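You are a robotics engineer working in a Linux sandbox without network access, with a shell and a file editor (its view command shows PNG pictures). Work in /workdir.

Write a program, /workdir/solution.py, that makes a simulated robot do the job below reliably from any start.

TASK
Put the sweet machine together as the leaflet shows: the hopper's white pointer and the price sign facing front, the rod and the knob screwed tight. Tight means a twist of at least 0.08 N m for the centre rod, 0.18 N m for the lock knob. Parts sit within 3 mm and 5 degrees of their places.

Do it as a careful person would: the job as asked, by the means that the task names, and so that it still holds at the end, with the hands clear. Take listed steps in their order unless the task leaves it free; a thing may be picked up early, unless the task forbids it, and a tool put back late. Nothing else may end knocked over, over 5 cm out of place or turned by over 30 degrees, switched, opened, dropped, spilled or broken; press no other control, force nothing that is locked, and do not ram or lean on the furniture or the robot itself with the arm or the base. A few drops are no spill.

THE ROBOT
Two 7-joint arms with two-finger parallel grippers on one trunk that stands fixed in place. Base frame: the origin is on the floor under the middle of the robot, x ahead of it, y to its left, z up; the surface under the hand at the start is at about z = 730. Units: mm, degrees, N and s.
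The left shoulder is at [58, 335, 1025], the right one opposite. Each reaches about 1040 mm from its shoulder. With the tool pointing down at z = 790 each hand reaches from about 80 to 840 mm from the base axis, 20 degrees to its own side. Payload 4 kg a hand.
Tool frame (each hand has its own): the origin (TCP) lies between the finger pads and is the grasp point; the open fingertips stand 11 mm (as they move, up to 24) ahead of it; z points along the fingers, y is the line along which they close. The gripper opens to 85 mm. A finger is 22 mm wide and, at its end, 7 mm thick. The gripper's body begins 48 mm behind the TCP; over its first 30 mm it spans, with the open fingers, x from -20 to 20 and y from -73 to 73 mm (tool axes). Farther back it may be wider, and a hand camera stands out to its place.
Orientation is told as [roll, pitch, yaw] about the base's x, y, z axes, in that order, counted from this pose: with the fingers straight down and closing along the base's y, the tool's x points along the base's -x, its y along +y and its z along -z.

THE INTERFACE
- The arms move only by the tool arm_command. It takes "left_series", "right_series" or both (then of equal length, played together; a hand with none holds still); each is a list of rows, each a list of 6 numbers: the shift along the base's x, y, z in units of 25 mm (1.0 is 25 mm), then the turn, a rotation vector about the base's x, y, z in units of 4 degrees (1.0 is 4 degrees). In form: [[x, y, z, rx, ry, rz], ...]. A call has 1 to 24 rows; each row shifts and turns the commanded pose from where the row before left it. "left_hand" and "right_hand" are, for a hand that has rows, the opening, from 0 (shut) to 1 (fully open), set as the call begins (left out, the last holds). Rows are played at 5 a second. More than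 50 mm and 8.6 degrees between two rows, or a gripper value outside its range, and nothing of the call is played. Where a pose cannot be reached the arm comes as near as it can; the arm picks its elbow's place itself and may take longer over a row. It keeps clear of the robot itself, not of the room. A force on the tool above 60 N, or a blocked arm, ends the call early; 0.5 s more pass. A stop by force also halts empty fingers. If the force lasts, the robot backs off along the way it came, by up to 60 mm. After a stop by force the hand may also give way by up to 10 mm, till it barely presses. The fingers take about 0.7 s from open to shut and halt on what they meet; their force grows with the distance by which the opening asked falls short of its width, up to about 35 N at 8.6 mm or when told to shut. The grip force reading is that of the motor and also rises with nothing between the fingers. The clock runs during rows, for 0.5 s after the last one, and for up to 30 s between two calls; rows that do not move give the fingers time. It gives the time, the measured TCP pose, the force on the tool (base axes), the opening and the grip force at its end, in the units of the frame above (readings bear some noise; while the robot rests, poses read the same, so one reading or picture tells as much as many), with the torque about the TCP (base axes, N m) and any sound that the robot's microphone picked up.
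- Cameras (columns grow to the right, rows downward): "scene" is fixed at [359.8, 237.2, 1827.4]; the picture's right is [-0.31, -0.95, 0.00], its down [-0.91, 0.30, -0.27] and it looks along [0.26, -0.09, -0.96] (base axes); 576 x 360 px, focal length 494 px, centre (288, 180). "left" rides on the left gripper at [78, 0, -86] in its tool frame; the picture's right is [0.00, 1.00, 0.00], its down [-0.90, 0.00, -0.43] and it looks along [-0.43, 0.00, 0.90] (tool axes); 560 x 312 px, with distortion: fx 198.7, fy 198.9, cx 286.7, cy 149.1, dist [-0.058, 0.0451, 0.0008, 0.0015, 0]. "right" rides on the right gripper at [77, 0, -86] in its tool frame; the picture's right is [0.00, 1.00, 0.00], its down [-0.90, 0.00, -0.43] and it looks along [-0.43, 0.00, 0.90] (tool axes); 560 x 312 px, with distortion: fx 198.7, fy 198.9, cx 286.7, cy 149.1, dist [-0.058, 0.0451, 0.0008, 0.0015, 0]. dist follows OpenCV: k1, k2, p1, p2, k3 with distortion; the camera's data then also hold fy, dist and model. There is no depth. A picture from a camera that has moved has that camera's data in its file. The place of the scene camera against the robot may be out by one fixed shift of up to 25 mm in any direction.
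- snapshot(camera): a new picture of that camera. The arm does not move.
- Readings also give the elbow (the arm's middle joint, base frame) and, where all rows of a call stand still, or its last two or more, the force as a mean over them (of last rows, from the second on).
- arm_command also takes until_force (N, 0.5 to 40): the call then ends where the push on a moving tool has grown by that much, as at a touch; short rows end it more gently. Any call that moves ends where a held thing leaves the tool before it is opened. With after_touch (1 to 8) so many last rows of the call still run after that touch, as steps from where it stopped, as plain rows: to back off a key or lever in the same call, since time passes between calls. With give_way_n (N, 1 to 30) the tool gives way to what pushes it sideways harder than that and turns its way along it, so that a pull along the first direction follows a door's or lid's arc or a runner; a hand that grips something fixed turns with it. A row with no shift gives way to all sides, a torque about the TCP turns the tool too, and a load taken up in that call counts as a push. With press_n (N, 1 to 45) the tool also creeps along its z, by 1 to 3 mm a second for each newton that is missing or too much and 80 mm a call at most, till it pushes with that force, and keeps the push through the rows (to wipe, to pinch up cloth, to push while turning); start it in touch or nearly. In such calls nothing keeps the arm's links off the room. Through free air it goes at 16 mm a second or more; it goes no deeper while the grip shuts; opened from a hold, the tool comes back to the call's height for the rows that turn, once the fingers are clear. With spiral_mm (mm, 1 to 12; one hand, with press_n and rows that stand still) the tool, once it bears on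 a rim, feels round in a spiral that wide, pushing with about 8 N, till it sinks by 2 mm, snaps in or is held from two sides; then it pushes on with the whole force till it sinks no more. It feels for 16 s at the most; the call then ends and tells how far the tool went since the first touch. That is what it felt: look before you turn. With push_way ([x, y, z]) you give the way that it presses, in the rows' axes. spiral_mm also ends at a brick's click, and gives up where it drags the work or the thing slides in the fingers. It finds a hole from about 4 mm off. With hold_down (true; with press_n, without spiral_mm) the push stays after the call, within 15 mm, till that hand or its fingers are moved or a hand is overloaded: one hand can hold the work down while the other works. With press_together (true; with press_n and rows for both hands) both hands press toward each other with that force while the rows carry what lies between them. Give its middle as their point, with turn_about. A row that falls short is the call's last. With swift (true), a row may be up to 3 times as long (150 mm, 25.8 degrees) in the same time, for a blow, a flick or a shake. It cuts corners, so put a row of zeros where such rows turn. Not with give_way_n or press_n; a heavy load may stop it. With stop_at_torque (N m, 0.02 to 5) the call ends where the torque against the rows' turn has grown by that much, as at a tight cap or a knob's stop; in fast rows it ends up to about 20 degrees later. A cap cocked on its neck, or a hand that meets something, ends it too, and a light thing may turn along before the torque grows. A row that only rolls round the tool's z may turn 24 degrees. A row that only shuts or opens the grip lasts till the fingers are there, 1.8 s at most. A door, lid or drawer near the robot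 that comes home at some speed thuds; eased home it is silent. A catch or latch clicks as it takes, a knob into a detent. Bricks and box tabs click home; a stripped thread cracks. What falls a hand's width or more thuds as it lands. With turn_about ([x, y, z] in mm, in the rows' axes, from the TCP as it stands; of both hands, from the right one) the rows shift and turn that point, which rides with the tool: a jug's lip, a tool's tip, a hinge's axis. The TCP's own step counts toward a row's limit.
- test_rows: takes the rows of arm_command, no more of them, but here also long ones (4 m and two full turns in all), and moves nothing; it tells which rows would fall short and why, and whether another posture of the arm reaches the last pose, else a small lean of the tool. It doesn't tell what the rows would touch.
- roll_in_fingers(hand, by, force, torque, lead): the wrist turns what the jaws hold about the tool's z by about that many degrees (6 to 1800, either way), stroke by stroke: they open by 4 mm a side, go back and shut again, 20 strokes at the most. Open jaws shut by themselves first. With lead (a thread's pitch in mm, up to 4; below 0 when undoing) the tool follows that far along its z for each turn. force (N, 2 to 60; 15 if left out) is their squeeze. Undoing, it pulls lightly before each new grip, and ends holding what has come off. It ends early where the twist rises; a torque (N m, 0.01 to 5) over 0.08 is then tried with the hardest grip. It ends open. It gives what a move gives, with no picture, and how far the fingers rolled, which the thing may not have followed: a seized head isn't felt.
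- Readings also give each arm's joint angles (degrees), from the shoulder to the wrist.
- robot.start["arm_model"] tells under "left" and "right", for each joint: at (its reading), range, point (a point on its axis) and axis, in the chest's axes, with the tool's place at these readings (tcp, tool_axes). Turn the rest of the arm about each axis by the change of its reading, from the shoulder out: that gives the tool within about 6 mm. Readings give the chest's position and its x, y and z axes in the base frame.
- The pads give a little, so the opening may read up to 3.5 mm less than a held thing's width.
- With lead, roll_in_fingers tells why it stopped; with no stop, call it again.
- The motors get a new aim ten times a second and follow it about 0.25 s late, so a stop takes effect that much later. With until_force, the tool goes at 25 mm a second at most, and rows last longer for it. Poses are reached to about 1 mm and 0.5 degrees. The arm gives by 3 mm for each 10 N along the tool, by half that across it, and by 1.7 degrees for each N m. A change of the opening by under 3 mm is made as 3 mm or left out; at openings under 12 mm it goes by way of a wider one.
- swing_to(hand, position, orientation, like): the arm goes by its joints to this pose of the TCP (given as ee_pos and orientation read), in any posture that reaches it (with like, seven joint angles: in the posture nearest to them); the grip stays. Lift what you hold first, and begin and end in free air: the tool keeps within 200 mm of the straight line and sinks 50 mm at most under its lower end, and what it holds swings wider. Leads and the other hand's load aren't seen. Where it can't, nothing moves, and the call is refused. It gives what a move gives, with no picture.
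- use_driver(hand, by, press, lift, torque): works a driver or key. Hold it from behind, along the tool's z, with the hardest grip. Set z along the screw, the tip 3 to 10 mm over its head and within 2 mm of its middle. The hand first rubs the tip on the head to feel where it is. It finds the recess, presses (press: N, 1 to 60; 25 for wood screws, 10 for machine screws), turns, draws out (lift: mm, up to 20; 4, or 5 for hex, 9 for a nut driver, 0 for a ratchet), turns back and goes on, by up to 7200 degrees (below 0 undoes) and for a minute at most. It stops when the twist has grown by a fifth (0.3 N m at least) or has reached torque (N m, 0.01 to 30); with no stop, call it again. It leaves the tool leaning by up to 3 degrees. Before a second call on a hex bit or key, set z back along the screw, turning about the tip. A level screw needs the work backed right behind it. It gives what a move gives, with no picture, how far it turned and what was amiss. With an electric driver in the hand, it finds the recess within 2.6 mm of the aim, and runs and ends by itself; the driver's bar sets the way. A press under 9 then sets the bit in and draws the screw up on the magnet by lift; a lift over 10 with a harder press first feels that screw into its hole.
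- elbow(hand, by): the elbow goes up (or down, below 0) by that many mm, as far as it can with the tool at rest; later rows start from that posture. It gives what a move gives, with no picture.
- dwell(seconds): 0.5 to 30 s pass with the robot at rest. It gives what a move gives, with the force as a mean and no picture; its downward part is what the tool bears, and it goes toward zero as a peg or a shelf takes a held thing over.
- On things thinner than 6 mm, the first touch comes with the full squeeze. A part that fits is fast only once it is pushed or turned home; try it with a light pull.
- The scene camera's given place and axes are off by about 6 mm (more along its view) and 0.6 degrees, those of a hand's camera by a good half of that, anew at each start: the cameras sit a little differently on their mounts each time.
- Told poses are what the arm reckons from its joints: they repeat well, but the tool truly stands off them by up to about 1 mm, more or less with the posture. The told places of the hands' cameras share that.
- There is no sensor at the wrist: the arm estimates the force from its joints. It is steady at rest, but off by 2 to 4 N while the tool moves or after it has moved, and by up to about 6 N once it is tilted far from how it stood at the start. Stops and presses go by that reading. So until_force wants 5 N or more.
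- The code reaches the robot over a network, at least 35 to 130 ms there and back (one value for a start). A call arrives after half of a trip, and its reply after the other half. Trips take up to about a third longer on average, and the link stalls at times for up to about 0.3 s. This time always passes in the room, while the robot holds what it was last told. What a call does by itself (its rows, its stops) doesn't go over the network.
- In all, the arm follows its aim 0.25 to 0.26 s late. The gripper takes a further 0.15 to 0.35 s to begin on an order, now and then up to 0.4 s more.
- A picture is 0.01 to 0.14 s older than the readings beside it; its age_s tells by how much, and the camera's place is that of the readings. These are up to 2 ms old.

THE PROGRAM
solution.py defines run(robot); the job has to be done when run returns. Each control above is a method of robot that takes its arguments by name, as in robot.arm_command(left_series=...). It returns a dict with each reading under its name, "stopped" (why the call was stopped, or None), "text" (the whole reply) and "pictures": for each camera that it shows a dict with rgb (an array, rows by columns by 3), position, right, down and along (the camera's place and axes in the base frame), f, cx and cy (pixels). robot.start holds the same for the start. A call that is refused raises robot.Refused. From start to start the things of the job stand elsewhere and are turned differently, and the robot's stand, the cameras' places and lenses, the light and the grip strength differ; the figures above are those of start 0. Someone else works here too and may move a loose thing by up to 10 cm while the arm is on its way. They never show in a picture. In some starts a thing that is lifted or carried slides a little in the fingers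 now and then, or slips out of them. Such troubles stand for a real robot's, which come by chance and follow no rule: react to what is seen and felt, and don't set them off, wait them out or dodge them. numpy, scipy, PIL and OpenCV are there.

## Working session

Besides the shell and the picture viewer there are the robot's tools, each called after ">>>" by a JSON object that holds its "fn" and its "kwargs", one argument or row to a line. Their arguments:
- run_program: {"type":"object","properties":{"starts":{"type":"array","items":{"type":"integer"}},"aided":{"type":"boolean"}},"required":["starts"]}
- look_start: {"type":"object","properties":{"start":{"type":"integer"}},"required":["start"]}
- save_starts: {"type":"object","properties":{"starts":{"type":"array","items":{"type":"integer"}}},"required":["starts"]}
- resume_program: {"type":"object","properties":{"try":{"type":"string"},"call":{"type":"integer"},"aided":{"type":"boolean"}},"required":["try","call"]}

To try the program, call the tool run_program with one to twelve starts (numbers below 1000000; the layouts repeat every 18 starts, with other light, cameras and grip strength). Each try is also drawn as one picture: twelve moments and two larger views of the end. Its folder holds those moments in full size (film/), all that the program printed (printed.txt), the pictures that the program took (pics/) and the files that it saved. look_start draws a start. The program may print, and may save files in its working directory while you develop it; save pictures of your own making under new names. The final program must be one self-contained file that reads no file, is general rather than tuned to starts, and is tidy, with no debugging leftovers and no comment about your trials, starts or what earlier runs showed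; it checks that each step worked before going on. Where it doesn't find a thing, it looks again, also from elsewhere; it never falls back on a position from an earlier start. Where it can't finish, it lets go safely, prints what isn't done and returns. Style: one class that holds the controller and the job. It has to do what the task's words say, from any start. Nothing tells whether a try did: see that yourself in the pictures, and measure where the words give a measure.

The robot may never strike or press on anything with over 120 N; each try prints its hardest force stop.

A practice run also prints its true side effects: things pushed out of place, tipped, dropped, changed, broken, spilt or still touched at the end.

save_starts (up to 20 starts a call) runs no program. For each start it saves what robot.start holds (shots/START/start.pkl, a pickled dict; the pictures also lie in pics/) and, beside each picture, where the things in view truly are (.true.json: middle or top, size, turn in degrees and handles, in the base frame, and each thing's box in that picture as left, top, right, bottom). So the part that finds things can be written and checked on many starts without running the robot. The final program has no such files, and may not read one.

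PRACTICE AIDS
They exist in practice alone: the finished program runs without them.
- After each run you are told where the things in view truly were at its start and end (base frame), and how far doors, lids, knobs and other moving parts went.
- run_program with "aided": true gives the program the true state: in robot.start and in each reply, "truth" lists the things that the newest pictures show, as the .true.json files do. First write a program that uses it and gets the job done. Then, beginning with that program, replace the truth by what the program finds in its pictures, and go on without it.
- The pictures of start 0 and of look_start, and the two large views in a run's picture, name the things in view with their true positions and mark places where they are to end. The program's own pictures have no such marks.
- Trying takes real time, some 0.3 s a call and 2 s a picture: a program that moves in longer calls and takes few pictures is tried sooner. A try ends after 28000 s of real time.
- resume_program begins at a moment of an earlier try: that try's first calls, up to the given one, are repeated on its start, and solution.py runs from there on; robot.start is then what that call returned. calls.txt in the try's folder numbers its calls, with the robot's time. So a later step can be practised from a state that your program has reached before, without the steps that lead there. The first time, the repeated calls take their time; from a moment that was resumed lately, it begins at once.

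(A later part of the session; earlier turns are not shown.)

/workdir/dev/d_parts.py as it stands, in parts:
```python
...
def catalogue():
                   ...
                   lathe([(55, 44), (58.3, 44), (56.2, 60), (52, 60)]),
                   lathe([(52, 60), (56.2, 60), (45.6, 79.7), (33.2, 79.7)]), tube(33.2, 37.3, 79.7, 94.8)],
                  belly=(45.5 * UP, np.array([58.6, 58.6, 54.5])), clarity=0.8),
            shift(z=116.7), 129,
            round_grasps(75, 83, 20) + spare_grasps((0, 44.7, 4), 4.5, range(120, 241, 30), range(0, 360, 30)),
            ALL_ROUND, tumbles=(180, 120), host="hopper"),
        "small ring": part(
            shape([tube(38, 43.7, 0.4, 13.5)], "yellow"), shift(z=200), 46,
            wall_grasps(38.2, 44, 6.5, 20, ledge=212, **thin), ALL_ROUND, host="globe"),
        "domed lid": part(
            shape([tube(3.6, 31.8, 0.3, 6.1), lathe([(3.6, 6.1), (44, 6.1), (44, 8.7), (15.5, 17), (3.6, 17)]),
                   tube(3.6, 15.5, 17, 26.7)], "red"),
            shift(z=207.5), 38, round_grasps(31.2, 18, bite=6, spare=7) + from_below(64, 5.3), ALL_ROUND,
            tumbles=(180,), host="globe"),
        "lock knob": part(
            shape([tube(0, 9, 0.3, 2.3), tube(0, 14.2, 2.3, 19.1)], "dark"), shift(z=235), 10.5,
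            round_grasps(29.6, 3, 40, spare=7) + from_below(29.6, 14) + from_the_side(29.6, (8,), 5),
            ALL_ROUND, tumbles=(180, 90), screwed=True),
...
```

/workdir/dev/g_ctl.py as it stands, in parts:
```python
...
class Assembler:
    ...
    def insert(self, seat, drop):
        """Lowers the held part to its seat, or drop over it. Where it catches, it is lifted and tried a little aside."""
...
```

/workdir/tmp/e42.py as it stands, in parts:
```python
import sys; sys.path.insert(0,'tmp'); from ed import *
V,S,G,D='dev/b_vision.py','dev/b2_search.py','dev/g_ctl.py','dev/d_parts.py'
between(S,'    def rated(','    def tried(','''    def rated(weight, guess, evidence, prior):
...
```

```bash
cd /workdir; sed -n 431,870p dev/g_ctl.py
```

```text
    def measure(self, name, pose, views, pivot, prior, starts, cover=(), carried=()):
        """Fits the machine and a part at it. Gives the part's pose as the first view has it, and the lesser share.

        The part may have moved about the pivot, a pose, by about the prior from one of the starts.
        carried are views in which it lay in the same fingers as in the first, but elsewhere.
        """
        body, cover = self.parts[name].body, list(cover)
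        bases, shares = zip(*(self.machine_in([view], self.poses["base"], cover + [(body, pose)]) for view in views))
        if max(shares) > 0.25:
            self.poses["base"] = bases[0]
        elif len(views) > 1:
            self.missing["base"] = self.poses["base"]
            raise Trouble("the base is not where it was")
        frames = [base @ inverse(bases[0]) for base in bases] + [view.tool @ inverse(views[0].tool) for view in carried]
        sightings = [(view, body, cover * (view.camera is not views[0].camera) + self.placed(name))
                     for view in [*views, *carried]]
        pose, share = fit_part(sightings, frames, pose, pivot, prior, starts, bool(self.held))
        return pose, min(share, max(shares))

    def look_aside(self, hand):
        """A view from close by, which shows the held part against another background."""
        here, load, obstacles = self.aims[hand], self.load(hand), self.placed()
        aside = max((shift(*way) @ here for way in itertools.product((-18, 18), (-18, 18), (30, 5))), key=lambda pose: (
            room([(body, pose @ offset) for body, offset in load], obstacles, 12.0) - strain(self.arms[hand], pose)))
        self.glide(hand, aside, step=5, until_force=10)
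        view = self.look(hand)
        self.glide(hand, here, step=5, until_force=10)
        return view

    def slides(self):
        """How the held part may have moved in the fingers, the way back to the planned grasp included."""
        return SLIDES + [difference(np.eye(4), inverse(self.held.offset @ self.held.grasp.pose))]

    def measure_held(self, afresh=False, helped=False):
        """Finds how the part lies in the fingers and where the machine is, with the other hand's help if need be.

        Afresh, it has to hang free.
        """
        held, part = self.held, self.parts[self.held.name]
        carried = [self.look_aside(held.hand)] if afresh else []
        views, tool = [self.look(held.hand)], self.tool(held.hand)
        sides = [way * tool[:3, 1] - 0.4 * self.poses["base"][:3, 1] for way in (-1, 1)]
        for span, leans in ((230, (-45, -35, -25)), (260, (-20, -10))):
            if helped and len(views) == 1:
                views += self.look_from(other_hand(held.hand), apply(tool @ held.offset, part.body.middle), sides, span, leans)
        cover = [(gripper_shape(round(self.opening(held.hand))), tool)]
        pose, share = self.measure(held.name, tool @ held.offset, views, tool, (3, 0.7, 3, 1.5, 4, 2.5),
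                                   self.slides() if afresh or not part.slim else SLIDES[:1], cover, carried)
        if share < 0.38 and not helped:
            return self.measure_held(afresh, True)
        if share < 0.22:
            raise Trouble("it does not lie in the fingers as it should")
        held.offset = inverse(tool) @ pose
        if norm(difference(inverse(held.grasp.pose), held.offset)[3:]) > 18:
            held.troubles += 1
            raise Trouble("it has swung round in the fingers")
        return self.mind_badge(held.name, pose, views, cover) if helped else None

    def review_grip(self):
        """Finds how the part lies in the fingers, away from the machine."""
        held, view = self.held, self.look(self.held.hand)
        seen, _ = fit_part([(view, self.parts[held.name].body, ())], [np.eye(4)], view.tool @ held.offset, view.tool,
                           (2, 0.7, 2, 1.5, 4, 1.5), self.slides())
        held.offset = inverse(view.tool) @ seen

    def inland(self, point):
        """How far the point lies within the table's known part."""
        return cv2.pointPolygonTest(self.table, point[:2].tolist(), True)

    def free_spots(self, name, near):
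        """Places well on the table with room for this part: two near the point, more in the middle."""
        grid = np.array(list(itertools.product(range(250, 850, 15), range(-600, 600, 15), [TABLE + 4])), float)
        body = self.parts[name].body
        radius = norm((body.high - body.low)[:2]) / 2
        inside = np.array([self.inland(point) for point in grid]) - 0.6 * radius
        free = np.min([distance(other.solids, apply(inverse(pose), grid)) for other, pose in self.placed(name)], 0)
        free -= radius
        worth = np.where((free > 15) & (inside > 0), np.minimum(free, 70) + np.minimum(inside, 80) / 2, -np.inf)
        spots = []
        for centre in [near[:2]] * 2 + [(520, -50)] * 4:
            best = np.argmax(worth - norm(grid[:, :2] - centre) / 12)
            if np.isfinite(worth[best]):
                spots.append(grid[best, :2])
                worth[norm(grid - grid[best]) < 100] = -np.inf
        return spots

    # ------------------------------------------------------------ handling parts

    def take(self, name, step):
        """Takes the part from where it lies, or from the other hand."""
        hand, grasp, giver, cover = step.hand, step.grasp, self.held, []
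        if giver:
            self.bring(step.meeting)
            self.review_grip()
            pose, self.working = self.held_pose(), hand
            cover = [(gripper_shape(round(giver.width)), self.tool(giver.hand))]
        else:
            self.use(hand)
            pose = self.poses[name]
        self.travel(hand, pose @ step.approach @ shift(z=-STANDOFF), 85)
        if not giver:
            self.missing[name] = self.poses.pop(name)
        views = [self.look(hand)]
        pose = self.confirm(name, pose, views, cover)
        self.grip(hand, grasp.opening)
        self.glide(hand, pose @ step.approach @ shift(z=-25), step=4, until_force=10)
        pose = self.confirm(name, pose, views + [self.look(hand)], cover)
        self.ghosts += [] if giver else [(name, pose)]
        self.close_on(hand, pose @ step.approach, grasp)
        if giver:
            self.let_go(-STANDOFF * self.tool(giver.hand)[:3, 2])
        else:
            del self.missing[name], self.ghosts[-1]
        self.held = Record(name=name, hand=hand, grasp=grasp, origin=None if giver else pose, width=self.opening(hand),
                           offset=inverse(step.approach if grasp.width > 20 else grasp.pose), troubles=0)
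        if not giver and not self.lift_out(25):
            raise Trouble("it does not come free")

    def close_on(self, hand, target, grasp):
        """Brings the open fingers gently to the target and shuts them on the part."""
        self.settle(hand, target @ shift(z=-25), 0.7, 2)
        self.glide(hand, target, step=2, until_force=8)
        self.rest(hand)
        if norm(difference(self.tool(hand), target)[:3]) > 3 + grasp.slack:
            raise Trouble("the fingers meet something")
        self.settle(hand, target, 0.7, 2)
        if not max(grasp.width - 4.5, 1) < self.grip(hand, grasp.width - 13) < grasp.width + 4:
            raise Trouble("the fingers miss it")

    def over_seat(self, name, pose):
        """How high the part is over its seat; endless if it is not in line with that."""
        x, y, z = apply(inverse(self.poses["base"] @ self.parts[name].seat), pose[:3, 3])
        return z if np.hypot(x, y) < 12 and z > -6 else np.inf

    def threaded(self):
        return self.parts[self.held.name].screwed and self.over_seat(self.held.name, self.held_pose()) < 4.5

    def lift_out(self, force):
        """Lifts the held part free of the table or the machine, unless it is screwed on. Tells whether that worked."""
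        hand, pose = self.held.hand, self.held_pose()
        part = self.parts[self.held.name]
        inside = part.entry + part.hover - self.over_seat(self.held.name, pose)
        rise = max(inside, 5) if np.isfinite(inside) else LIFT
        return self.threaded() or not self.glide(hand, shift(z=rise) @ self.aims[hand], step=4, until_force=force)

    def holding(self):
        return abs(self.opening(self.held.hand) - self.held.width) < min(3, self.held.width / 2)

    def bring(self, pose):
        """Carries the held part to a pose: up first, and away from the table's edge, then across."""
        hand, target = self.held.hand, pose @ inverse(self.held.offset)
        self.use(hand)
        here = self.aims[hand]
        if target[2, 3] > here[2, 3]:
            inward = unit(self.table.mean((0, 1)) - here[:2, 3]) * np.clip(70 - self.inland(here[:2, 3]), 0, 50)
            self.travel(hand, within_reach(self.arms[hand], shift(*inward, target[2, 3] - here[2, 3]) @ here, 722))
        self.travel(hand, target)
        if not self.holding():
            raise Trouble("it slipped from the fingers")

    def let_go(self, way):
        """Opens the fingers and draws them away by a shift in the base's axes."""
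        hand, opening = self.held.hand, self.held.grasp.opening
        self.held = None
        self.grip(hand, opening)
        self.glide(hand, shift(*way) @ self.aims[hand], step=5, until_force=15)

    def put_down(self, pose):
        """Sets the held part on the table, or feels it back into the block."""
        held, chances = self.held, first_chances(0, 0, (1, 1, 0.1))
        self.bring(shift(z=30) @ pose)
        self.review_grip()
        for _ in range(12 if self.parts[held.name].berths else 1):
            x, y, _ = likeliest(chances, False)
            goal = shift(x, y) @ pose @ inverse(held.offset)
            self.glide(held.hand, shift(z=22) @ goal, step=5, until_force=8)
            if self.lower(held.hand, goal, 6.0) < 8:
                break
            chances = after_miss(chances, (x, y, 0), False)
        self.poses[held.name] = pose
        self.let_go(-50 * goal[:3, 2])

    def put_back(self):
        """Returns the held part to where it was taken; one from the other hand goes to a free spot."""
        held, part, pose = self.held, self.parts[self.held.name], self.held.origin
        spots = self.free_spots(held.name, self.held_pose()[:2, 3])
        choices = [[self.poses["block"] @ berth for berth in part.berths if "block" in self.poses]] + [
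            [shift(*spot) @ turn("z", angle) @ rest for spot in spots for angle in ALL_ROUND for rest in rests]
            for rests in (part.stands + part.rests + part.tumbles, [lying(part.body, DOWN @ held.offset)])]
        for poses in filter(None, choices):
            if pose is None:
                pose = spare_place(self.arms[held.hand], self.load(held.hand), poses, self.placed())
        if pose is None:
            raise Trouble("there is no place for it")
        self.put_down(pose)
        self.missing[held.name] = self.poses.pop(held.name)
        self.ghosts.append((held.name, pose))

    def put_in(self, step):
        name, hand = self.held.name, self.held.hand
        part = self.parts[name]
        seat = inverse(self.poses["base"]) @ step.target
        again = self.threaded()
        if not again:
            self.bring(shift(z=part.entry + part.hover) @ step.target)
            self.insert(seat, step.drop)
        if part.screwed:
            self.screw(hand, again)
        self.missing[name] = self.poses["base"] @ seat
        self.let_go((max(part.entry - step.drop, 25) + HOVER) * UP)
        self.check(name, seat, step.drop)

    def insert(self, seat, drop):
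        """Lowers the held part to its seat, or drop over it. Where it catches, it is lifted and tried a little aside."""
        held, hand, part = self.held, self.held.hand, self.parts[self.held.name]
        keyed, foot = part.key > part.entry, part.body.corners[part.body.corners[:, 2] < 3]
        self.measure_held(True, part.slim)
        self.settle(hand, shift(z=part.entry + part.hover) @ self.poses["base"] @ seat @ inverse(held.offset), 2.0, 1)
        angle = heading((inverse(self.poses["base"] @ seat) @ self.tool(hand))[:2, 0])
        centre = 0.7 * apply(inverse(seat), self.seated[part.host][:3, 3]) * [1, 1, 0] if part.host else 0
        chances = first_chances(centre, angle, (1.5, 0.8, 0.8 if keyed else 0.1))
        caught, home = part.entry + 1, drop + 2.0 if drop else part.leeway
        if part.screwed:
            aside = shift(*4.5 * unit(self.tool(hand)[:2, 1])) @ self.poses["base"] @ seat @ inverse(held.offset)
            self.settle(hand, shift(z=part.entry + 6) @ aside)
            caught = self.lower(hand, aside, 0.0)
            if abs(caught - part.entry) > 2.5:
                held.offset = inverse(aside) @ shift(z=part.entry - caught) @ aside @ held.offset
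                caught = part.entry
            home = caught - 2.3
            self.glide(hand, shift(z=4) @ self.aims[hand])
        for peck in range(28):
            x, y, yaw = likeliest(chances, keyed)
            frame, offset = self.poses["base"] @ seat, held.offset
            goal = frame @ shift(x, y) @ turn("z", yaw) @ inverse(offset)
            self.settle(hand, shift(z=caught + 3) @ goal, tries=2)
            left = self.lower(hand, goal, 0.5 - drop if drop else 3.0) - 0.05 * peck
            if not self.holding():
                raise Trouble("it slipped from the fingers")
            reached = inverse(frame) @ self.tool(hand)
            if left < home and not part.screwed:
                self.measure_held()
                heights = apply(reached @ held.offset, foot)[:, 2]
                pushed_up = (heights - apply(reached @ offset, foot)[:, 2]).max()
                left = min(left + max(pushed_up - 0.7, 0), heights.max() - 0.5)
            if left < home:
                return
            tried = difference(np.eye(4), reached @ offset)[[0, 1, 5]]
            if not keyed and left < part.key:
                keyed, chances = True, first_chances(tried * [0.7, 0.7, 0], angle, (0.5, 0.5, 0.7))
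            chances, caught = after_miss(chances, tried, keyed, part.play), left + 0.05 * peck
            self.glide(hand, shift(z=3.5) @ self.aims[hand])
            if peck % 5 == 1 and not part.screwed:
                afresh = peck % 10 == 6 and caught > part.entry - 8 and self.lift_out(12)
                self.measure_held(afresh, peck % 10 == 6)
        held.troubles += 1
        raise Trouble("it does not go in")

    def swing_of(self, hand, axis):
        """The turns about the axis, from the tool's pose, between which the hand can go; a multiple of 60 apart."""
        tool, load, obstacles = self.tool(hand), gripper_shape(50), self.placed()
        ends = []
        for way in (-10, 10):
            angle = 0
            while abs(angle) < 300:
                pose = about(axis, angle + way) @ tool
                if strain(self.arms[hand], pose) > 2.6 or room([(load, shift(z=8) @ pose)], obstacles, 5.0) < 3:
                    break
                angle += way
            ends.append(angle)
        stroke = min((ends[1] - ends[0]) // 60 * 60, 240)
        if not stroke:
            raise Trouble("no room to turn")
        first = np.clip(stroke / 2, ends[0] + stroke, ends[1])
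        return first, first - stroke

    def turn_hand(self, hand, start, axis, angles, sink=0.0, step=8.0, **options):
        """Turns the tool, from its start pose, between two angles about the upright axis."""
        count = max(1, int(np.ceil(abs(angles[1] - angles[0]) / step)))
        poses = [shift(z=-sink * share) @ about(axis, angles[0] + (angles[1] - angles[0]) * share) @ start
                 for share in np.arange(1, count + 1) / count]
        return self.play(hand, poses, **options)

    def screw(self, hand, again):
        """Turns the held part down its thread, stroke by stroke, till it stands fast in the fingers or has to."""
        part, start, width = self.parts[self.held.name], self.tool(hand), self.opening(hand)
        axis = (start @ self.held.offset)[:3, 3]
        first, last = self.swing_of(hand, axis)
        height = self.over_seat(self.held.name, self.held_pose())
        angle, turned, twists = 0, THREAD - 360 * max(height, 1) / PITCH if again else 0, []
        while turned < THREAD + 1400:
            if angle == last:
                self.grip(hand, width + 12)
                self.turn_hand(hand, start, axis, (last, first), step=20, swift=True)
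                self.rest(hand)
                self.settle(hand, about(axis, first) @ start, 1.0)
                self.grip(hand, 0)
                if not self.holding():
                    raise Trouble("it is not on its thread")
                angle = first
            step = min(angle - last, 20 if turned > THREAD - 600 else 120)
            sink = step / 360 * PITCH * (turned < THREAD + 180)
            jammed = self.turn_hand(hand, start, axis, (angle, angle - step), sink, stop_at_torque=0.7)
            if jammed and turned < THREAD - 360:
                raise Trouble("it jams on its thread")
            start, angle, turned = shift(z=-sink) @ start, angle - step, turned + step
            if turned > THREAD - 600:
                twists.append(self.state[hand + "_moment"][2])
            spread = part.flats and turned > THREAD - 360 and self.opening(hand) > width + 0.8
            slipping = turned > THREAD + 420 and np.mean(twists[-12:]) > np.mean(twists[:12]) + 0.1
            if jammed or spread or slipping:
                return

    def check(self, name, seat, drop=0.0):
        """Looks whether the part that was let go sits in its seat; looks from more sides before saying no."""
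        part, hand = self.parts[name], self.working
        views = [self.look(hand)]
        for sides in ([(0, -1)], [(1, -0.3), (-1, -0.3)] + [(0.5, 1)] * bool(part.badge)):
            expected = self.poses[name] = self.poses["base"] @ seat
            for side in sides:
                views += self.look_from(hand, apply(expected, part.body.middle), [self.poses["base"][:3, :2] @ side],
                                        200, (-20, -10, 0))
            del self.poses[name]
            pose, share = self.measure(name, expected, views, expected, (1, 1, 2, 2, 2, 2),
                                       MISFITS + [(0, 0, height, 0, 0, 0) for height in np.arange(18, drop + 4, 6)])
            twin = self.truer_twin(name, pose, views)
            pose = pose if twin is None else pose @ twin
            error = difference(*(there @ shift(*part.body.middle) for there in (self.poses["base"] @ seat, pose)))
            sits = share > 0.3 and norm(error[:3]) < 2.8 and norm(error[3:5]) < 3.8 and abs(error[5]) < 4.5
            if sits and (not part.badge or badge_shown(views, part, pose, self.placed(name)) > 0.05):
                break
        if share > 0.3:
            self.poses[name] = pose
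            del self.missing[name]
        if not sits:
            raise Trouble("it does not sit right")
        self.seated[name] = inverse(self.poses["base"]) @ self.poses.pop(name)

    # ------------------------------------------------------------ the job

    def get_clear(self, keep=True):
        """After a trouble: draws the hands away. A part that is still held is kept, once, or else put back."""
        for hand in sorted(set(HANDS) - self.parked, key=self.laden):
            self.rest(hand)
            if self.laden(hand):
                self.held.troubles += 1
                with contextlib.suppress(Trouble):
                    if self.holding() and not self.threaded() and self.lift_out(12):
                        if keep and self.held.troubles < 2:
                            return
                        self.put_back()
                self.rest(hand)
            if self.laden(hand):
                if self.holding() and not self.threaded():
                    with contextlib.suppress(Trouble):
                        self.glide(hand, shift(z=TABLE - self.aims[hand][2, 3]) @ self.aims[hand], 4, until_force=6)
                self.missing[self.held.name], self.held = self.held_pose(), None
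            self.grip(hand, self.opening(hand) + 14)
            self.glide(hand, self.aims[hand] @ shift(z=-60), step=5, until_force=15)
            raised = shift(z=max(TABLE + 250 - self.aims[hand][2, 3], 20)) @ self.aims[hand]
            self.glide(hand, within_reach(self.arms[hand], raised), step=20)

    def next_step(self, name):
        """Finds whatever is missing, and plans what to do next with the part."""
        if "base" in self.missing:
            self.relocate_base()
        for thing in SEARCH_ORDER:
            if thing in self.missing:
                self.relocate(thing)
        part, pose = self.parts[name], self.held_pose() if self.held else self.poses[name]
        return plan(self.arms, part, pose, self.poses["base"] @ part.seat, self.free_spots(name, pose[:2, 3]),
                    self.placed(name), self.held)

    def mount(self, name):
        troubles = 0
        for _ in range(40):
            try:
                step = self.next_step(name)
                if step is None:
                    if not self.held and self.over_seat(name, self.poses[name]) < 5:
                        self.doubtful.append(name)
                        self.seated[name] = inverse(self.poses["base"]) @ self.poses.pop(name)
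                        return
                    if not self.held:
                        self.ghosts.append((name, self.poses[name]))
                        self.missing[name] = self.poses.pop(name)
                    raise Trouble("there is no way to go on with it")
                if self.held and self.threaded():
                    step = Record(grasp=None, final=True, target=self.poses["base"] @ self.parts[name].seat, drop=0.0)
                if step.grasp:
                    self.take(name, step)
                elif step.final:
                    self.put_in(step)
                    return
                else:
                    self.put_down(step.target)
            except Trouble as trouble:
                troubles += 1
                if troubles > 10:
                    break
                print(f"{name}: {trouble}; trying again")
                self.get_clear()
        raise LookupError(f"the {name} cannot be mounted")

    def recheck(self, name):
        """Looks again at a part that only stands in its place, and mounts it anew if it has shifted."""
        self.missing[name] = self.poses["base"] @ self.seated.pop(name)
        try:
            self.check(name, self.parts[name].seat)
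        except Trouble as trouble:
            print(f"{name}: {trouble}; trying again")
            self.mount(name)

    def assemble(self):
        try:
            self.survey()
            for name in self.parts:
                self.mount(name)
            for name in ("catch dish", "price sign"):
                self.recheck(name)
            print("The sweet machine is together.")
        except (Trouble, LookupError) as trouble:
            print(f"Stopped: {trouble}. Not mounted:", ", ".join(name for name in self.parts if name not in self.seated))
            with contextlib.suppress(Trouble):
                self.get_clear(keep=False)
        if self.doubtful:
            print("Out of reach, and perhaps not quite in place:", ", ".join(self.doubtful))
        try:
            self.park(self.working)
        except Trouble as trouble:
            print("The hand is not parked:", trouble)
```

```bash
cd /workdir; export OMP_NUM_THREADS=1; cat dev/build.sh dev/x_dev.py dev/x_run.py; dev/build.sh x_dev.py x_run.py; ls runs | tail -20; timeout 550 python tmp/sv.py "price sign,catch dish,small ring,stirrer,domed lid,coin plate" "024*"
```

```text
#!/bin/bash
cd /workdir/dev; cat a_geom.py b_vision.py b2_search.py c_grip.py d_parts.py e_plan.py g_ctl.py "$@" > ../solution.py


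import pickle, os, time, inspect, traceback
LOG=open('log.txt','w',buffering=1)
def log(*a): print(*a,file=LOG)
def r1(a): return np.round(a,1).tolist()
TN={'sweet machine base':'base','parts block':'block'}
class Dev(Assembler):
    def __init__(s, robot):
        s.ncall=0; s.T={}; s.npic=0; s.pecks={}
        Assembler.__init__(s,robot)
        s.take_truth(robot.start)
    def take_truth(s,r):
        for t in r.get('truth') or []: s.T[TN.get(t['name'],t['name'])]=t
    def call(s,control,**a):
        r=Assembler.call(s,control,**a); s.ncall+=1
        if control=='snapshot': s.take_truth(r)
        h=a.get('hand') or a.get('camera') or ('left' if 'left_series' in a else 'right')
        extra={k:v for k,v in r.items() if not k.startswith(('left_','right_','chest')) and k not in('text','pictures','truth','t','stopped','taken') and 'joints allow' not in k}
        opts={k:(round(v,2) if isinstance(v,float) else v) for k,v in a.items() if not k.endswith('series')}
        if control not in('snapshot','dwell'):
            log(f"   #{s.ncall} t={s.state['t']} {h[0]} {control[:5]} n={len(a.get(h+'_series',[]))} {opts or ''} -> {s.state[h+'_ee_pos']} F{s.state[h+'_contact_force']} M{s.state[h+'_moment']} o={s.state[h+'_opening']} q={[int(x) for x in s.state[h+'_joint angles']]} {(r['stopped'] or '')[:70]} {({k:v for k,v in extra.items() if not k.startswith('stop')}) or ''}")
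        return r
    def view_in(s,reply,hand):
        v=Assembler.view_in(s,reply,hand)
        fr=[f.function for f in inspect.stack(0)[1:8] if f.function not in('look','<listcomp>','wrapped','run','assemble','mount')]
        pic=dict(reply['pictures'][hand]); pic.update(cam=hand,tag='<'.join(dict.fromkeys(fr))+' '+getattr(s,'cur',''),truth=reply.get('truth'),state={k:v for k,v in s.state.items() if k not in('pictures','text','truth','arm_model')},
            poses=dict(s.poses),seated=dict(s.seated),held=s.held and dict(vars(s.held),grasp=None),call=s.ncall,cams={h:c.error.copy() for h,c in s.cameras.items()})
        with open(f'shots{s.npic//50:02d}.pkl','ab') as f: pickle.dump(pic,f)
        log('  PIC',s.npic,hand,pic['tag']); s.npic+=1
        return v
    def err(s,n,pose):
        if n not in s.T or pose is None: return ''
        t=s.T[n]; b=s.things[n].body; mid=np.array([30.7,-25.4,75]) if n=='base' else b.middle
        return f"err {r1(apply(pose,mid)-t['centre'])} dyaw {wrap(heading(pose[:2,0])-t['yaw'],max(s.things[n].period,1e-3)):.0f} tilt {np.degrees(np.arccos(np.clip(pose[2,2],-1,1))):.0f}/{t['tilt']}"
    def rel(s,n):
        if n not in s.T or 'base' not in s.T: return ''
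        t=s.T[n]; p=s.parts[n]; b=s.T['base']; B=shift(*b['centre'])@turn('z',b['yaw'])@shift(-30.7,25.4,-75)
        return f"TRUE off {r1(apply(inverse(B@p.seat),t['centre'])-p.body.middle)} yaw {wrap(t['yaw']-b['yaw']):.0f} tilt {t['tilt']}"
    def calibrate(s,views):
        log('COARSE',s.err('base',s.poses['base'])); ok=Assembler.calibrate(s,views); log('CAL',ok,s.err('base',s.poses['base']),[r1(c.error) for c in s.cameras.values()]); return ok
    def candidates(s,name,sheets):
        f=Assembler.candidates(s,name,sheets)
        log('  CAND',name,[(round(float(sc),2),np.int32(apply(p,s.things[name].body.middle)).tolist(),round(float(np.degrees(np.arccos(np.clip(p[2,2],-1,1)))))) for sc,p in f[:4]]); return f
    def decide(s,name,*a):
        s.cur=name; ok=Assembler.decide(s,name,*a); e=s.err(name,s.poses.get(name)); log('DECIDE',name,ok,e); return ok
    def relocate(s,name,*a):
        s.cur=name
        try: Assembler.relocate(s,name,*a)
        finally: t=s.T.get(name,{}); print('  found',name,*np.int32(t.get('centre',[])),s.err(name,s.poses.get(name)))
    def confirm(s,name,pose,*a):
        log('  CONFIRM< ',name,s.err(name,pose)); p=Assembler.confirm(s,name,pose,*a); log('  CONFIRM',name,s.err(name,p)); return p
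    def take(s,name,c):
        s.cur=name; log('PLAN',name,c.hand,'legs',c.legs,'HANDOVER' if s.held else '','w',c.grasp.width,'call',s.ncall); Assembler.take(s,name,c)
        if s.inject: s.inject(name)
    inject=None
    def review_grip(s):
        o=s.held.offset; Assembler.review_grip(s); log('  REVIEW',r1(difference(np.eye(4),s.held.offset@inverse(o))),s.err(s.held.name,s.held_pose()))
    def machine_in(s,*a):
        b,sh=Assembler.machine_in(s,*a); log(f'  MACHINE {sh:.2f}',s.err('base',b)); return b,sh
    def measure(s,name,pose,views,pivot,*a):
        p,sh=Assembler.measure(s,name,pose,views,pivot,*a)
        log(f'  MEASURE {name} {sh:.2f} step',r1(difference(np.eye(4),inverse(pivot)@p@inverse(pose)@pivot)),s.err(name,p),'| seen off',r1(difference(s.parts[name].seat@shift(*s.parts[name].body.middle),inverse(s.poses['base'])@p@shift(*s.parts[name].body.middle))),s.rel(name)); return p,sh
    def lower(s,hand,goal,beyond=3.0):
        left=Assembler.lower(s,hand,goal,beyond); n=s.held.name; s.pecks[n]=s.pecks.get(n,0)+1
        log(f'  LOWER {n} left {left:.1f} tried',r1(difference(np.eye(4),inverse(s.poses['base']@s.parts[n].seat)@s.tool(hand)@s.held.offset)),'F',s.state[hand+'_contact_force']); return left
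    def check(s,name,*a):
        try: Assembler.check(s,name,*a)
        finally: log('CHECK',name,name in s.seated,s.rel(name))
    def next_step(s,name):
        r=Assembler.next_step(s,name)
        if r is None:
            s.nfail=getattr(s,'nfail',0)+1; log('NOPLAN',name,s.nfail)
            pickle.dump(dict(name=name,poses=s.poses,seated=s.seated,table=s.table,held=s.held,pose=s.held_pose() if s.held else s.poses[name],arms=s.arms),open(f'noplan{s.nfail}.pkl','wb'))
        return r
    def get_clear(s,**k):
        log('TROUBLE',traceback.format_exc().strip().split('\n')[-1]); Assembler.get_clear(s,**k)
_fit=refine
def refine(views,body,pose,blockers,*a,**k):
    r=_fit(views,body,pose,blockers,*a,**k)
    if not k: log(f'    refine {len(views)} {r[1]:.2f}',r1(difference(pose@shift(*body.middle),r[0]@shift(*body.middle))))
    return r
_badge=badge_shown
def badge_shown(*a):
    r=_badge(*a); log(f'    badge {r:.2f}'); return r


def run(robot):
    np.set_printoptions(suppress=True); cv2.setNumThreads(1)
    d=Dev(robot); d.assemble(); print('pecks',{k[:7]:v for k,v in d.pecks.items() if v>2},'pics',d.npic,'cpu',round(time.process_time()))
021_start10000
021_start11009
021_start11014
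021_start12001
021_start12008
021_start13010
022_start0
022_start1
023_start20
023_start21
023_start22
023_start23
023_start24
023_start25
024_start22
024_start23
024_start26
024_start27
024_start28
024_start38
024 22 price  0.56/0.34 catch  0.62/0.08 small  0.76/0.06 stirre 0.65/0.04 domed  0.82/0.06 coin p 0.76/0.00
024 23 price  0.57/0.19 catch  0.67/0.00 small  0.64/0.00 stirre 0.57/0.06 domed  0.81/0.00 coin p 0.68/0.26
024 26 price  0.59/0.16 catch  0.68/0.00 small  0.71/0.00 stirre 0.69/0.05 domed  0.84/0.07 coin p 0.52/0.27
024 27 price  0.60/0.20 catch  0.61/0.00 small  0.65/0.00 stirre 0.62/0.06 domed  0.80/0.00 coin p 0.36/0.27
024 28 price  0.76/0.20 catch  0.65/0.12 small  0.68/0.00 stirre 0.60/0.06 domed  0.83/0.00 coin p 0.79/0.00
024 38 price  0.72/0.18 catch  0.62/0.17 small  0.71/0.00 stirre 0.66/0.06 domed  0.85/0.00 coin p 0.81/0.30
```

```bash
cd /workdir; python - <<'E'
import sys; sys.path.insert(0,'tmp'); from ed import *
sub('dev/d_parts.py','ALL_ROUND, host="globe"),\n        "domed lid"','ALL_ROUND, host="globe", play=0.6),\n        "domed lid"')
E
dev/build.sh x_dev.py x_run.py; python -c "import solution"; df -h /workdir | tail -1; du -sh runs
```

```text
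/dev/vda        252G  3.8G   78G   5% /
2.4G	runs
```

>>> {"fn": "run_program", "kwargs": {
  "starts": [26,28,29,30,31,32],
  "aided": true
}}

```text
start 26: the program ran to its end; ended at 1792 s after 1035 calls; force stops 0; side effects: none; picture: runs/025_start26/film.png
truly, at the start (base frame, mm): sweet machine base middle [565.0, -160.0, 805.0], turned -176.0 degrees; coin box middle [511.0, -311.0, 770.0], turned 99.0 degrees; catch dish middle [367.0, -198.0, 737.0], turned -97.0 degrees; chute plate middle [355.0, -388.0, 739.0], turned -55.0 degrees; coin plate middle [438.0, -578.0, 739.0], turned -37.0 degrees; price sign middle [487.0, -465.0, 768.0], turned -90.0 degrees; hopper middle [544.0, 298.0, 750.0], turned -108.0 degrees; dosing wheel middle [652.0, -519.0, 741.0], turned 139.0 degrees; stirrer middle [393.0, -60.0, 738.0], turned 37.0 degrees; large ring middle [386.0, 313.0, 738.0], turned -164.0 degrees; globe middle [609.0, 31.0, 777.0], turned 74.0 degrees; small ring middle [380.0, 138.0, 737.0], turned 18.0 degrees; domed lid middle [621.0, -340.0, 743.0], turned -120.0 degrees; centre rod middle [540.0, -465.0, 789.0], turned -90.0 degrees; lock knob middle [476.0, -36.0, 740.0], turned -66.0 degrees; parts block middle [467.0, -465.0, 743.0], turned -90.0 degrees
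truly, at the end (base frame, mm): sweet machine base middle [565.0, -161.0, 805.0], turned -176.0 degrees; coin box middle [598.0, -210.0, 782.0], turned -176.0 degrees; catch dish middle [591.0, -107.0, 750.0], turned -63.0 degrees; chute plate middle [593.0, -131.0, 761.0], turned -176.0 degrees; coin plate middle [593.0, -136.0, 801.0], turned -176.0 degrees; price sign middle [506.0, -140.0, 769.0], turned -176.0 degrees; hopper middle [596.0, -176.0, 839.0], turned -176.0 degrees; dosing wheel middle [597.0, -183.0, 842.0], turned -55.0 degrees; stirrer middle [597.0, -184.0, 861.0], turned -86.0 degrees; large ring middle [596.0, -182.0, 839.0], turned 49.0 degrees; globe middle [595.0, -184.0, 894.0], turned -102.0 degrees; small ring middle [596.0, -184.0, 937.0], turned -159.0 degrees; domed lid middle [596.0, -184.0, 951.0], turned 62.0 degrees; centre rod middle [597.0, -183.0, 923.0], turned -176.0 degrees; lock knob middle [597.0, -183.0, 975.0], turned -168.0 degrees; red tape gun middle [511.0, 569.0, 759.0], turned 10.0 degrees
catch dish: it is not where it was; trying again
  found catch dish 433 -195 737 err [0.2, -0.5, 0.2] dyaw 0 tilt 0/0
The sweet machine is together.
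pecks {'domed l': 10} pics 148 cpu 122

start 28: the program ran to its end; ended at 1932 s after 1054 calls; force stops 0; side effects: none; picture: runs/025_start28/film.png
truly, at the start (base frame, mm): sweet machine base middle [666.0, 25.0, 805.0], turned -95.0 degrees; coin box middle [655.0, -439.0, 770.0], turned 180.0 degrees; catch dish middle [497.0, -57.0, 737.0], turned 108.0 degrees; chute plate middle [599.0, -180.0, 739.0], turned 101.0 degrees; coin plate middle [500.0, -152.0, 739.0], turned 19.0 degrees; price sign middle [549.0, -303.0, 768.0], turned -83.0 degrees; hopper middle [678.0, 346.0, 750.0], turned -73.0 degrees; dosing wheel middle [750.0, -348.0, 741.0], turned -22.0 degrees; stirrer middle [477.0, 89.0, 738.0], turned -84.0 degrees; large ring middle [609.0, 537.0, 738.0], turned -13.0 degrees; globe middle [680.0, 206.0, 777.0], turned -91.0 degrees; small ring middle [531.0, 372.0, 737.0], turned -67.0 degrees; domed lid middle [830.0, -161.0, 743.0], turned -91.0 degrees; centre rod middle [602.0, -297.0, 789.0], turned -83.0 degrees; lock knob middle [512.0, 8.0, 740.0], turned -91.0 degrees; parts block middle [529.0, -306.0, 743.0], turned -83.0 degrees
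truly, at the end (base frame, mm): sweet machine base middle [667.0, 25.0, 805.0], turned -95.0 degrees; catch dish middle [619.0, 59.0, 749.0], turned 87.0 degrees; chute plate middle [643.0, 57.0, 761.0], turned -95.0 degrees; coin plate middle [647.0, 56.0, 801.0], turned -95.0 degrees; price sign middle [636.0, -30.0, 769.0], turned -95.0 degrees; hopper middle [687.0, 52.0, 839.0], turned -95.0 degrees; dosing wheel middle [695.0, 52.0, 842.0], turned 25.0 degrees; stirrer middle [695.0, 52.0, 861.0], turned 174.0 degrees; large ring middle [693.0, 53.0, 839.0], turned -52.0 degrees; globe middle [695.0, 51.0, 894.0], turned -8.0 degrees; small ring middle [694.0, 52.0, 937.0], turned 47.0 degrees; domed lid middle [694.0, 51.0, 951.0], turned -84.0 degrees; centre rod middle [694.0, 52.0, 923.0], turned -80.0 degrees; lock knob middle [694.0, 52.0, 975.0], turned -129.0 degrees; clothes peg middle [550.0, -680.0, 728.0], turned -70.0 degrees; parts block middle [529.0, -304.0, 743.0], turned -82.0 degrees
The sweet machine is together.
pecks {'centre ': 3} pics 136 cpu 118

start 29: the program ran to its end; ended at 1908 s after 1077 calls; force stops 0; side effects: none; picture: runs/025_start29/film.png
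truly, at the start (base frame, mm): sweet machine base middle [522.0, -187.0, 805.0], turned -180.0 degrees; coin box middle [406.0, -309.0, 770.0], turned -174.0 degrees; catch dish middle [328.0, -220.0, 737.0], turned -144.0 degrees; chute plate middle [319.0, -538.0, 739.0], turned -158.0 degrees; coin plate middle [556.0, -382.0, 739.0], turned -145.0 degrees; price sign middle [437.0, -465.0, 768.0], turned -90.0 degrees; hopper middle [649.0, 272.0, 750.0], turned -92.0 degrees; dosing wheel middle [624.0, -542.0, 741.0], turned -109.0 degrees; stirrer middle [312.0, 194.0, 738.0], turned 110.0 degrees; large ring middle [470.0, 237.0, 738.0], turned -166.0 degrees; globe middle [471.0, 32.0, 777.0], turned 89.0 degrees; small ring middle [299.0, -6.0, 737.0], turned 88.0 degrees; domed lid middle [708.0, -421.0, 743.0], turned 106.0 degrees; centre rod middle [490.0, -465.0, 789.0], turned -90.0 degrees; lock knob middle [321.0, -113.0, 740.0], turned 73.0 degrees; parts block middle [417.0, -465.0, 743.0], turned -90.0 degrees
truly, at the end (base frame, mm): sweet machine base middle [522.0, -187.0, 805.0], turned -180.0 degrees; coin box middle [553.0, -238.0, 782.0], turned -180.0 degrees; catch dish middle [552.0, -136.0, 749.0], turned -113.0 degrees; chute plate middle [552.0, -160.0, 761.0], turned -180.0 degrees; coin plate middle [552.0, -164.0, 801.0], turned -180.0 degrees; price sign middle [465.0, -162.0, 769.0], turned -180.0 degrees; hopper middle [552.0, -206.0, 839.0], turned -180.0 degrees; dosing wheel middle [552.0, -212.0, 842.0], turned 60.0 degrees; stirrer middle [553.0, -212.0, 861.0], turned 1.0 degrees; large ring middle [553.0, -213.0, 839.0], turned -76.0 degrees; globe middle [553.0, -213.0, 894.0], turned -89.0 degrees; small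 ring middle [553.0, -213.0, 937.0], turned -4.0 degrees; domed lid middle [553.0, -213.0, 951.0], turned -165.0 degrees; centre rod middle [552.0, -212.0, 923.0], turned 180.0 degrees; lock knob middle [552.0, -212.0, 975.0], turned -31.0 degrees; red tape gun middle [461.0, 569.0, 759.0], turned 10.0 degrees
dosing wheel: it slipped from the fingers; trying again
  found dosing wheel 607 -509 741 err [0.8, -1.0, 0.1] dyaw -0 tilt 0/0
globe: it slipped from the fingers; trying again
  found globe 467 36 777 err [-0.4, -0.7, 0.4] dyaw -0 tilt 0/0
domed lid: it slipped from the fingers; trying again
  found domed lid 624 -368 743 err [1.0, -0.9, 0.4] dyaw -0 tilt 180/180
domed lid: it slipped from the fingers; trying again
  found domed lid 595 21 743 err [-1.0, -0.4, 0.5] dyaw 0 tilt 0/0
The sweet machine is together.
pecks {'globe': 3} pics 155 cpu 144

start 30: the program ran to its end; ended at 1914 s after 1058 calls; force stops 0; side effects: none; picture: runs/025_start30/film.png
truly, at the start (base frame, mm): sweet machine base middle [471.0, -114.0, 805.0], turned -98.0 degrees; coin box middle [313.0, -180.0, 770.0], turned -177.0 degrees; catch dish middle [291.0, -324.0, 737.0], turned 154.0 degrees; chute plate middle [695.0, -330.0, 739.0], turned 153.0 degrees; coin plate middle [374.0, -541.0, 739.0], turned 52.0 degrees; price sign middle [387.0, -415.0, 768.0], turned -90.0 degrees; hopper middle [515.0, 280.0, 750.0], turned 2.0 degrees; dosing wheel middle [573.0, -476.0, 741.0], turned -25.0 degrees; stirrer middle [279.0, -85.0, 738.0], turned 84.0 degrees; large ring middle [405.0, 411.0, 738.0], turned 2.0 degrees; globe middle [475.0, 101.0, 777.0], turned -69.0 degrees; small ring middle [296.0, 195.0, 737.0], turned 19.0 degrees;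 domed lid middle [514.0, -292.0, 743.0], turned -45.0 degrees; centre rod middle [440.0, -415.0, 789.0], turned -90.0 degrees; lock knob middle [305.0, 41.0, 740.0], turned -3.0 degrees; parts block middle [367.0, -415.0, 743.0], turned -90.0 degrees
truly, at the end (base frame, mm): sweet machine base middle [471.0, -115.0, 805.0], turned -98.0 degrees; catch dish middle [425.0, -78.0, 749.0], turned -79.0 degrees; chute plate middle [448.0, -81.0, 761.0], turned -98.0 degrees; coin plate middle [453.0, -82.0, 801.0], turned -98.0 degrees; price sign middle [438.0, -169.0, 769.0], turned -99.0 degrees; hopper middle [493.0, -87.0, 839.0], turned -98.0 degrees; dosing wheel middle [500.0, -88.0, 842.0], turned 142.0 degrees; stirrer middle [500.0, -88.0, 861.0], turned 171.0 degrees; large ring middle [500.0, -89.0, 839.0], turned -22.0 degrees; globe middle [499.0, -87.0, 894.0], turned -168.0 degrees; small ring middle [500.0, -87.0, 937.0], turned -35.0 degrees; domed lid middle [500.0, -87.0, 951.0], turned -146.0 degrees; centre rod middle [500.0, -88.0, 923.0], turned -99.0 degrees; lock knob middle [500.0, -88.0, 975.0], turned 147.0 degrees; red tape gun middle [411.0, 619.0, 759.0], turned 10.0 degrees; parts block middle [366.0, -415.0, 743.0], turned -90.0 degrees
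coin plate: the fingers miss it; trying again
  found coin plate 369 -538 739 err [1.6, -1.4, -0.1] dyaw -0 tilt 124/126
domed lid: it slipped from the fingers; trying again
  found domed lid 507 -285 743 err [2.0, -0.3, 0.2] dyaw -0 tilt 0/0
The sweet machine is together.
pecks {'small r': 4, 'lock kn': 3} pics 150 cpu 141

start 31: the program ran to its end; ended at 2300 s after 1393 calls; force stops 0; side effects: none; picture: runs/025_start31/film.png
truly, at the start (base frame, mm): sweet machine base middle [605.0, -92.0, 805.0], turned 149.0 degrees; coin box middle [520.0, -250.0, 770.0], turned -26.0 degrees; catch dish middle [434.0, 196.0, 737.0], turned -103.0 degrees; chute plate middle [648.0, -337.0, 739.0], turned -117.0 degrees; coin plate middle [382.0, -152.0, 739.0], turned -88.0 degrees; price sign middle [537.0, -415.0, 768.0], turned -90.0 degrees; hopper middle [661.0, 256.0, 750.0], turned 12.0 degrees; dosing wheel middle [532.0, -511.0, 741.0], turned -2.0 degrees; stirrer middle [420.0, -55.0, 738.0], turned 78.0 degrees; large ring middle [501.0, 390.0, 738.0], turned -133.0 degrees; globe middle [640.0, 111.0, 777.0], turned -89.0 degrees; small ring middle [503.0, 88.0, 737.0], turned -82.0 degrees; domed lid middle [767.0, -424.0, 743.0], turned -135.0 degrees; centre rod middle [590.0, -415.0, 789.0], turned -90.0 degrees; lock knob middle [454.0, -131.0, 740.0], turned 76.0 degrees; parts block middle [517.0, -415.0, 743.0], turned -90.0 degrees
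truly, at the end (base frame, mm): sweet machine base middle [606.0, -92.0, 805.0], turned 150.0 degrees; coin box middle [606.0, -152.0, 782.0], turned 150.0 degrees; catch dish middle [658.0, -64.0, 749.0], turned 106.0 degrees; chute plate middle [646.0, -84.0, 761.0], turned 150.0 degrees; coin plate middle [643.0, -88.0, 801.0], turned 150.0 degrees; price sign middle [569.0, -44.0, 769.0], turned 150.0 degrees; hopper middle [623.0, -123.0, 839.0], turned 150.0 degrees; dosing wheel middle [620.0, -129.0, 842.0], turned 149.0 degrees; stirrer middle [620.0, -129.0, 861.0], turned -30.0 degrees; large ring middle [620.0, -128.0, 839.0], turned -74.0 degrees; globe middle [621.0, -129.0, 894.0], turned -151.0 degrees; small ring middle [621.0, -129.0, 937.0], turned 37.0 degrees; domed lid middle [621.0, -130.0, 951.0], turned 148.0 degrees; centre rod middle [620.0, -129.0, 923.0], turned 167.0 degrees; lock knob middle [620.0, -129.0, 975.0], turned 173.0 degrees; parts block middle [517.0, -415.0, 743.0], turned -90.0 degrees
hopper: it does not go in; trying again
  found hopper 661 255 750 err [0.3, 0.2, 0.4] dyaw 0 tilt 0/0
dosing wheel: it is not where it was; trying again
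  found dosing wheel 472 -534 741 err [-0.0, -0.7, 0.0] dyaw 0 tilt 0/0
The sweet machine is together.
pecks {'hopper': 50} pics 164 cpu 139

start 32: the program ran to its end; ended at 2457 s after 1342 calls; force stops 0; side effects: none; picture: runs/025_start32/film.png
truly, at the start (base frame, mm): sweet machine base middle [577.0, -129.0, 805.0], turned 180.0 degrees; coin box middle [529.0, -511.0, 770.0], turned -13.0 degrees; catch dish middle [499.0, -296.0, 737.0], turned 22.0 degrees; chute plate middle [394.0, -517.0, 739.0], turned 105.0 degrees; coin plate middle [665.0, -449.0, 739.0], turned -8.0 degrees; price sign middle [529.0, -412.0, 768.0], turned -89.0 degrees; hopper middle [704.0, 264.0, 750.0], turned -33.0 degrees; dosing wheel middle [828.0, -450.0, 741.0], turned 173.0 degrees; stirrer middle [433.0, -54.0, 738.0], turned 5.0 degrees; large ring middle [502.0, 300.0, 738.0], turned 45.0 degrees; globe middle [637.0, 76.0, 777.0], turned 88.0 degrees; small ring middle [454.0, 151.0, 737.0], turned -31.0 degrees; domed lid middle [597.0, -311.0, 743.0], turned 90.0 degrees; centre rod middle [582.0, -412.0, 789.0], turned -89.0 degrees; lock knob middle [453.0, -181.0, 740.0], turned -171.0 degrees; parts block middle [509.0, -413.0, 743.0], turned -89.0 degrees
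truly, at the end (base frame, mm): sweet machine base middle [577.0, -129.0, 805.0], turned 179.0 degrees; coin box middle [607.0, -181.0, 782.0], turned 179.0 degrees; catch dish middle [608.0, -78.0, 749.0], turned 67.0 degrees; chute plate middle [608.0, -103.0, 761.0], turned 179.0 degrees; coin plate middle [607.0, -107.0, 801.0], turned 179.0 degrees; price sign middle [521.0, -104.0, 769.0], turned 178.0 degrees; hopper middle [607.0, -147.0, 839.0], turned 179.0 degrees; dosing wheel middle [607.0, -155.0, 842.0], turned 180.0 degrees; stirrer middle [607.0, -154.0, 861.0], turned 179.0 degrees; large ring middle [606.0, -154.0, 839.0], turned 60.0 degrees; globe middle [606.0, -154.0, 894.0], turned 27.0 degrees; small ring middle [607.0, -155.0, 937.0], turned 114.0 degrees; domed lid middle [606.0, -155.0, 951.0], turned -93.0 degrees; centre rod middle [607.0, -155.0, 923.0], turned 180.0 degrees; lock knob middle [607.0, -155.0, 975.0], turned 1.0 degrees; parts block middle [508.0, -413.0, 743.0], turned -90.0 degrees
price sign: it does not sit right; trying again
price sign: it slipped from the fingers; trying again
  found price sign 520 -102 769 err [-0.9, 0.7, -0.2] dyaw -0 tilt 2/3
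hopper: it is the other way round; trying again
hopper: it is the other way round; trying again
  found hopper 635 262 750 err [-0.2, 0.3, 0.5] dyaw 0 tilt 0/0
hopper: it is not where it was; trying again
  found hopper 613 189 750 err [-0.2, -0.3, 0.5] dyaw -0 tilt 0/0
small ring: it slipped from the fingers; trying again
  found small ring 497 10 737 err [-1.3, 0.3, 0.1] dyaw 0 tilt 0/0
price sign: it does not sit right; trying again
The sweet machine is together.
pecks {'price s': 7, 'hopper': 12, 'domed l': 6} pics 194 cpu 180
```

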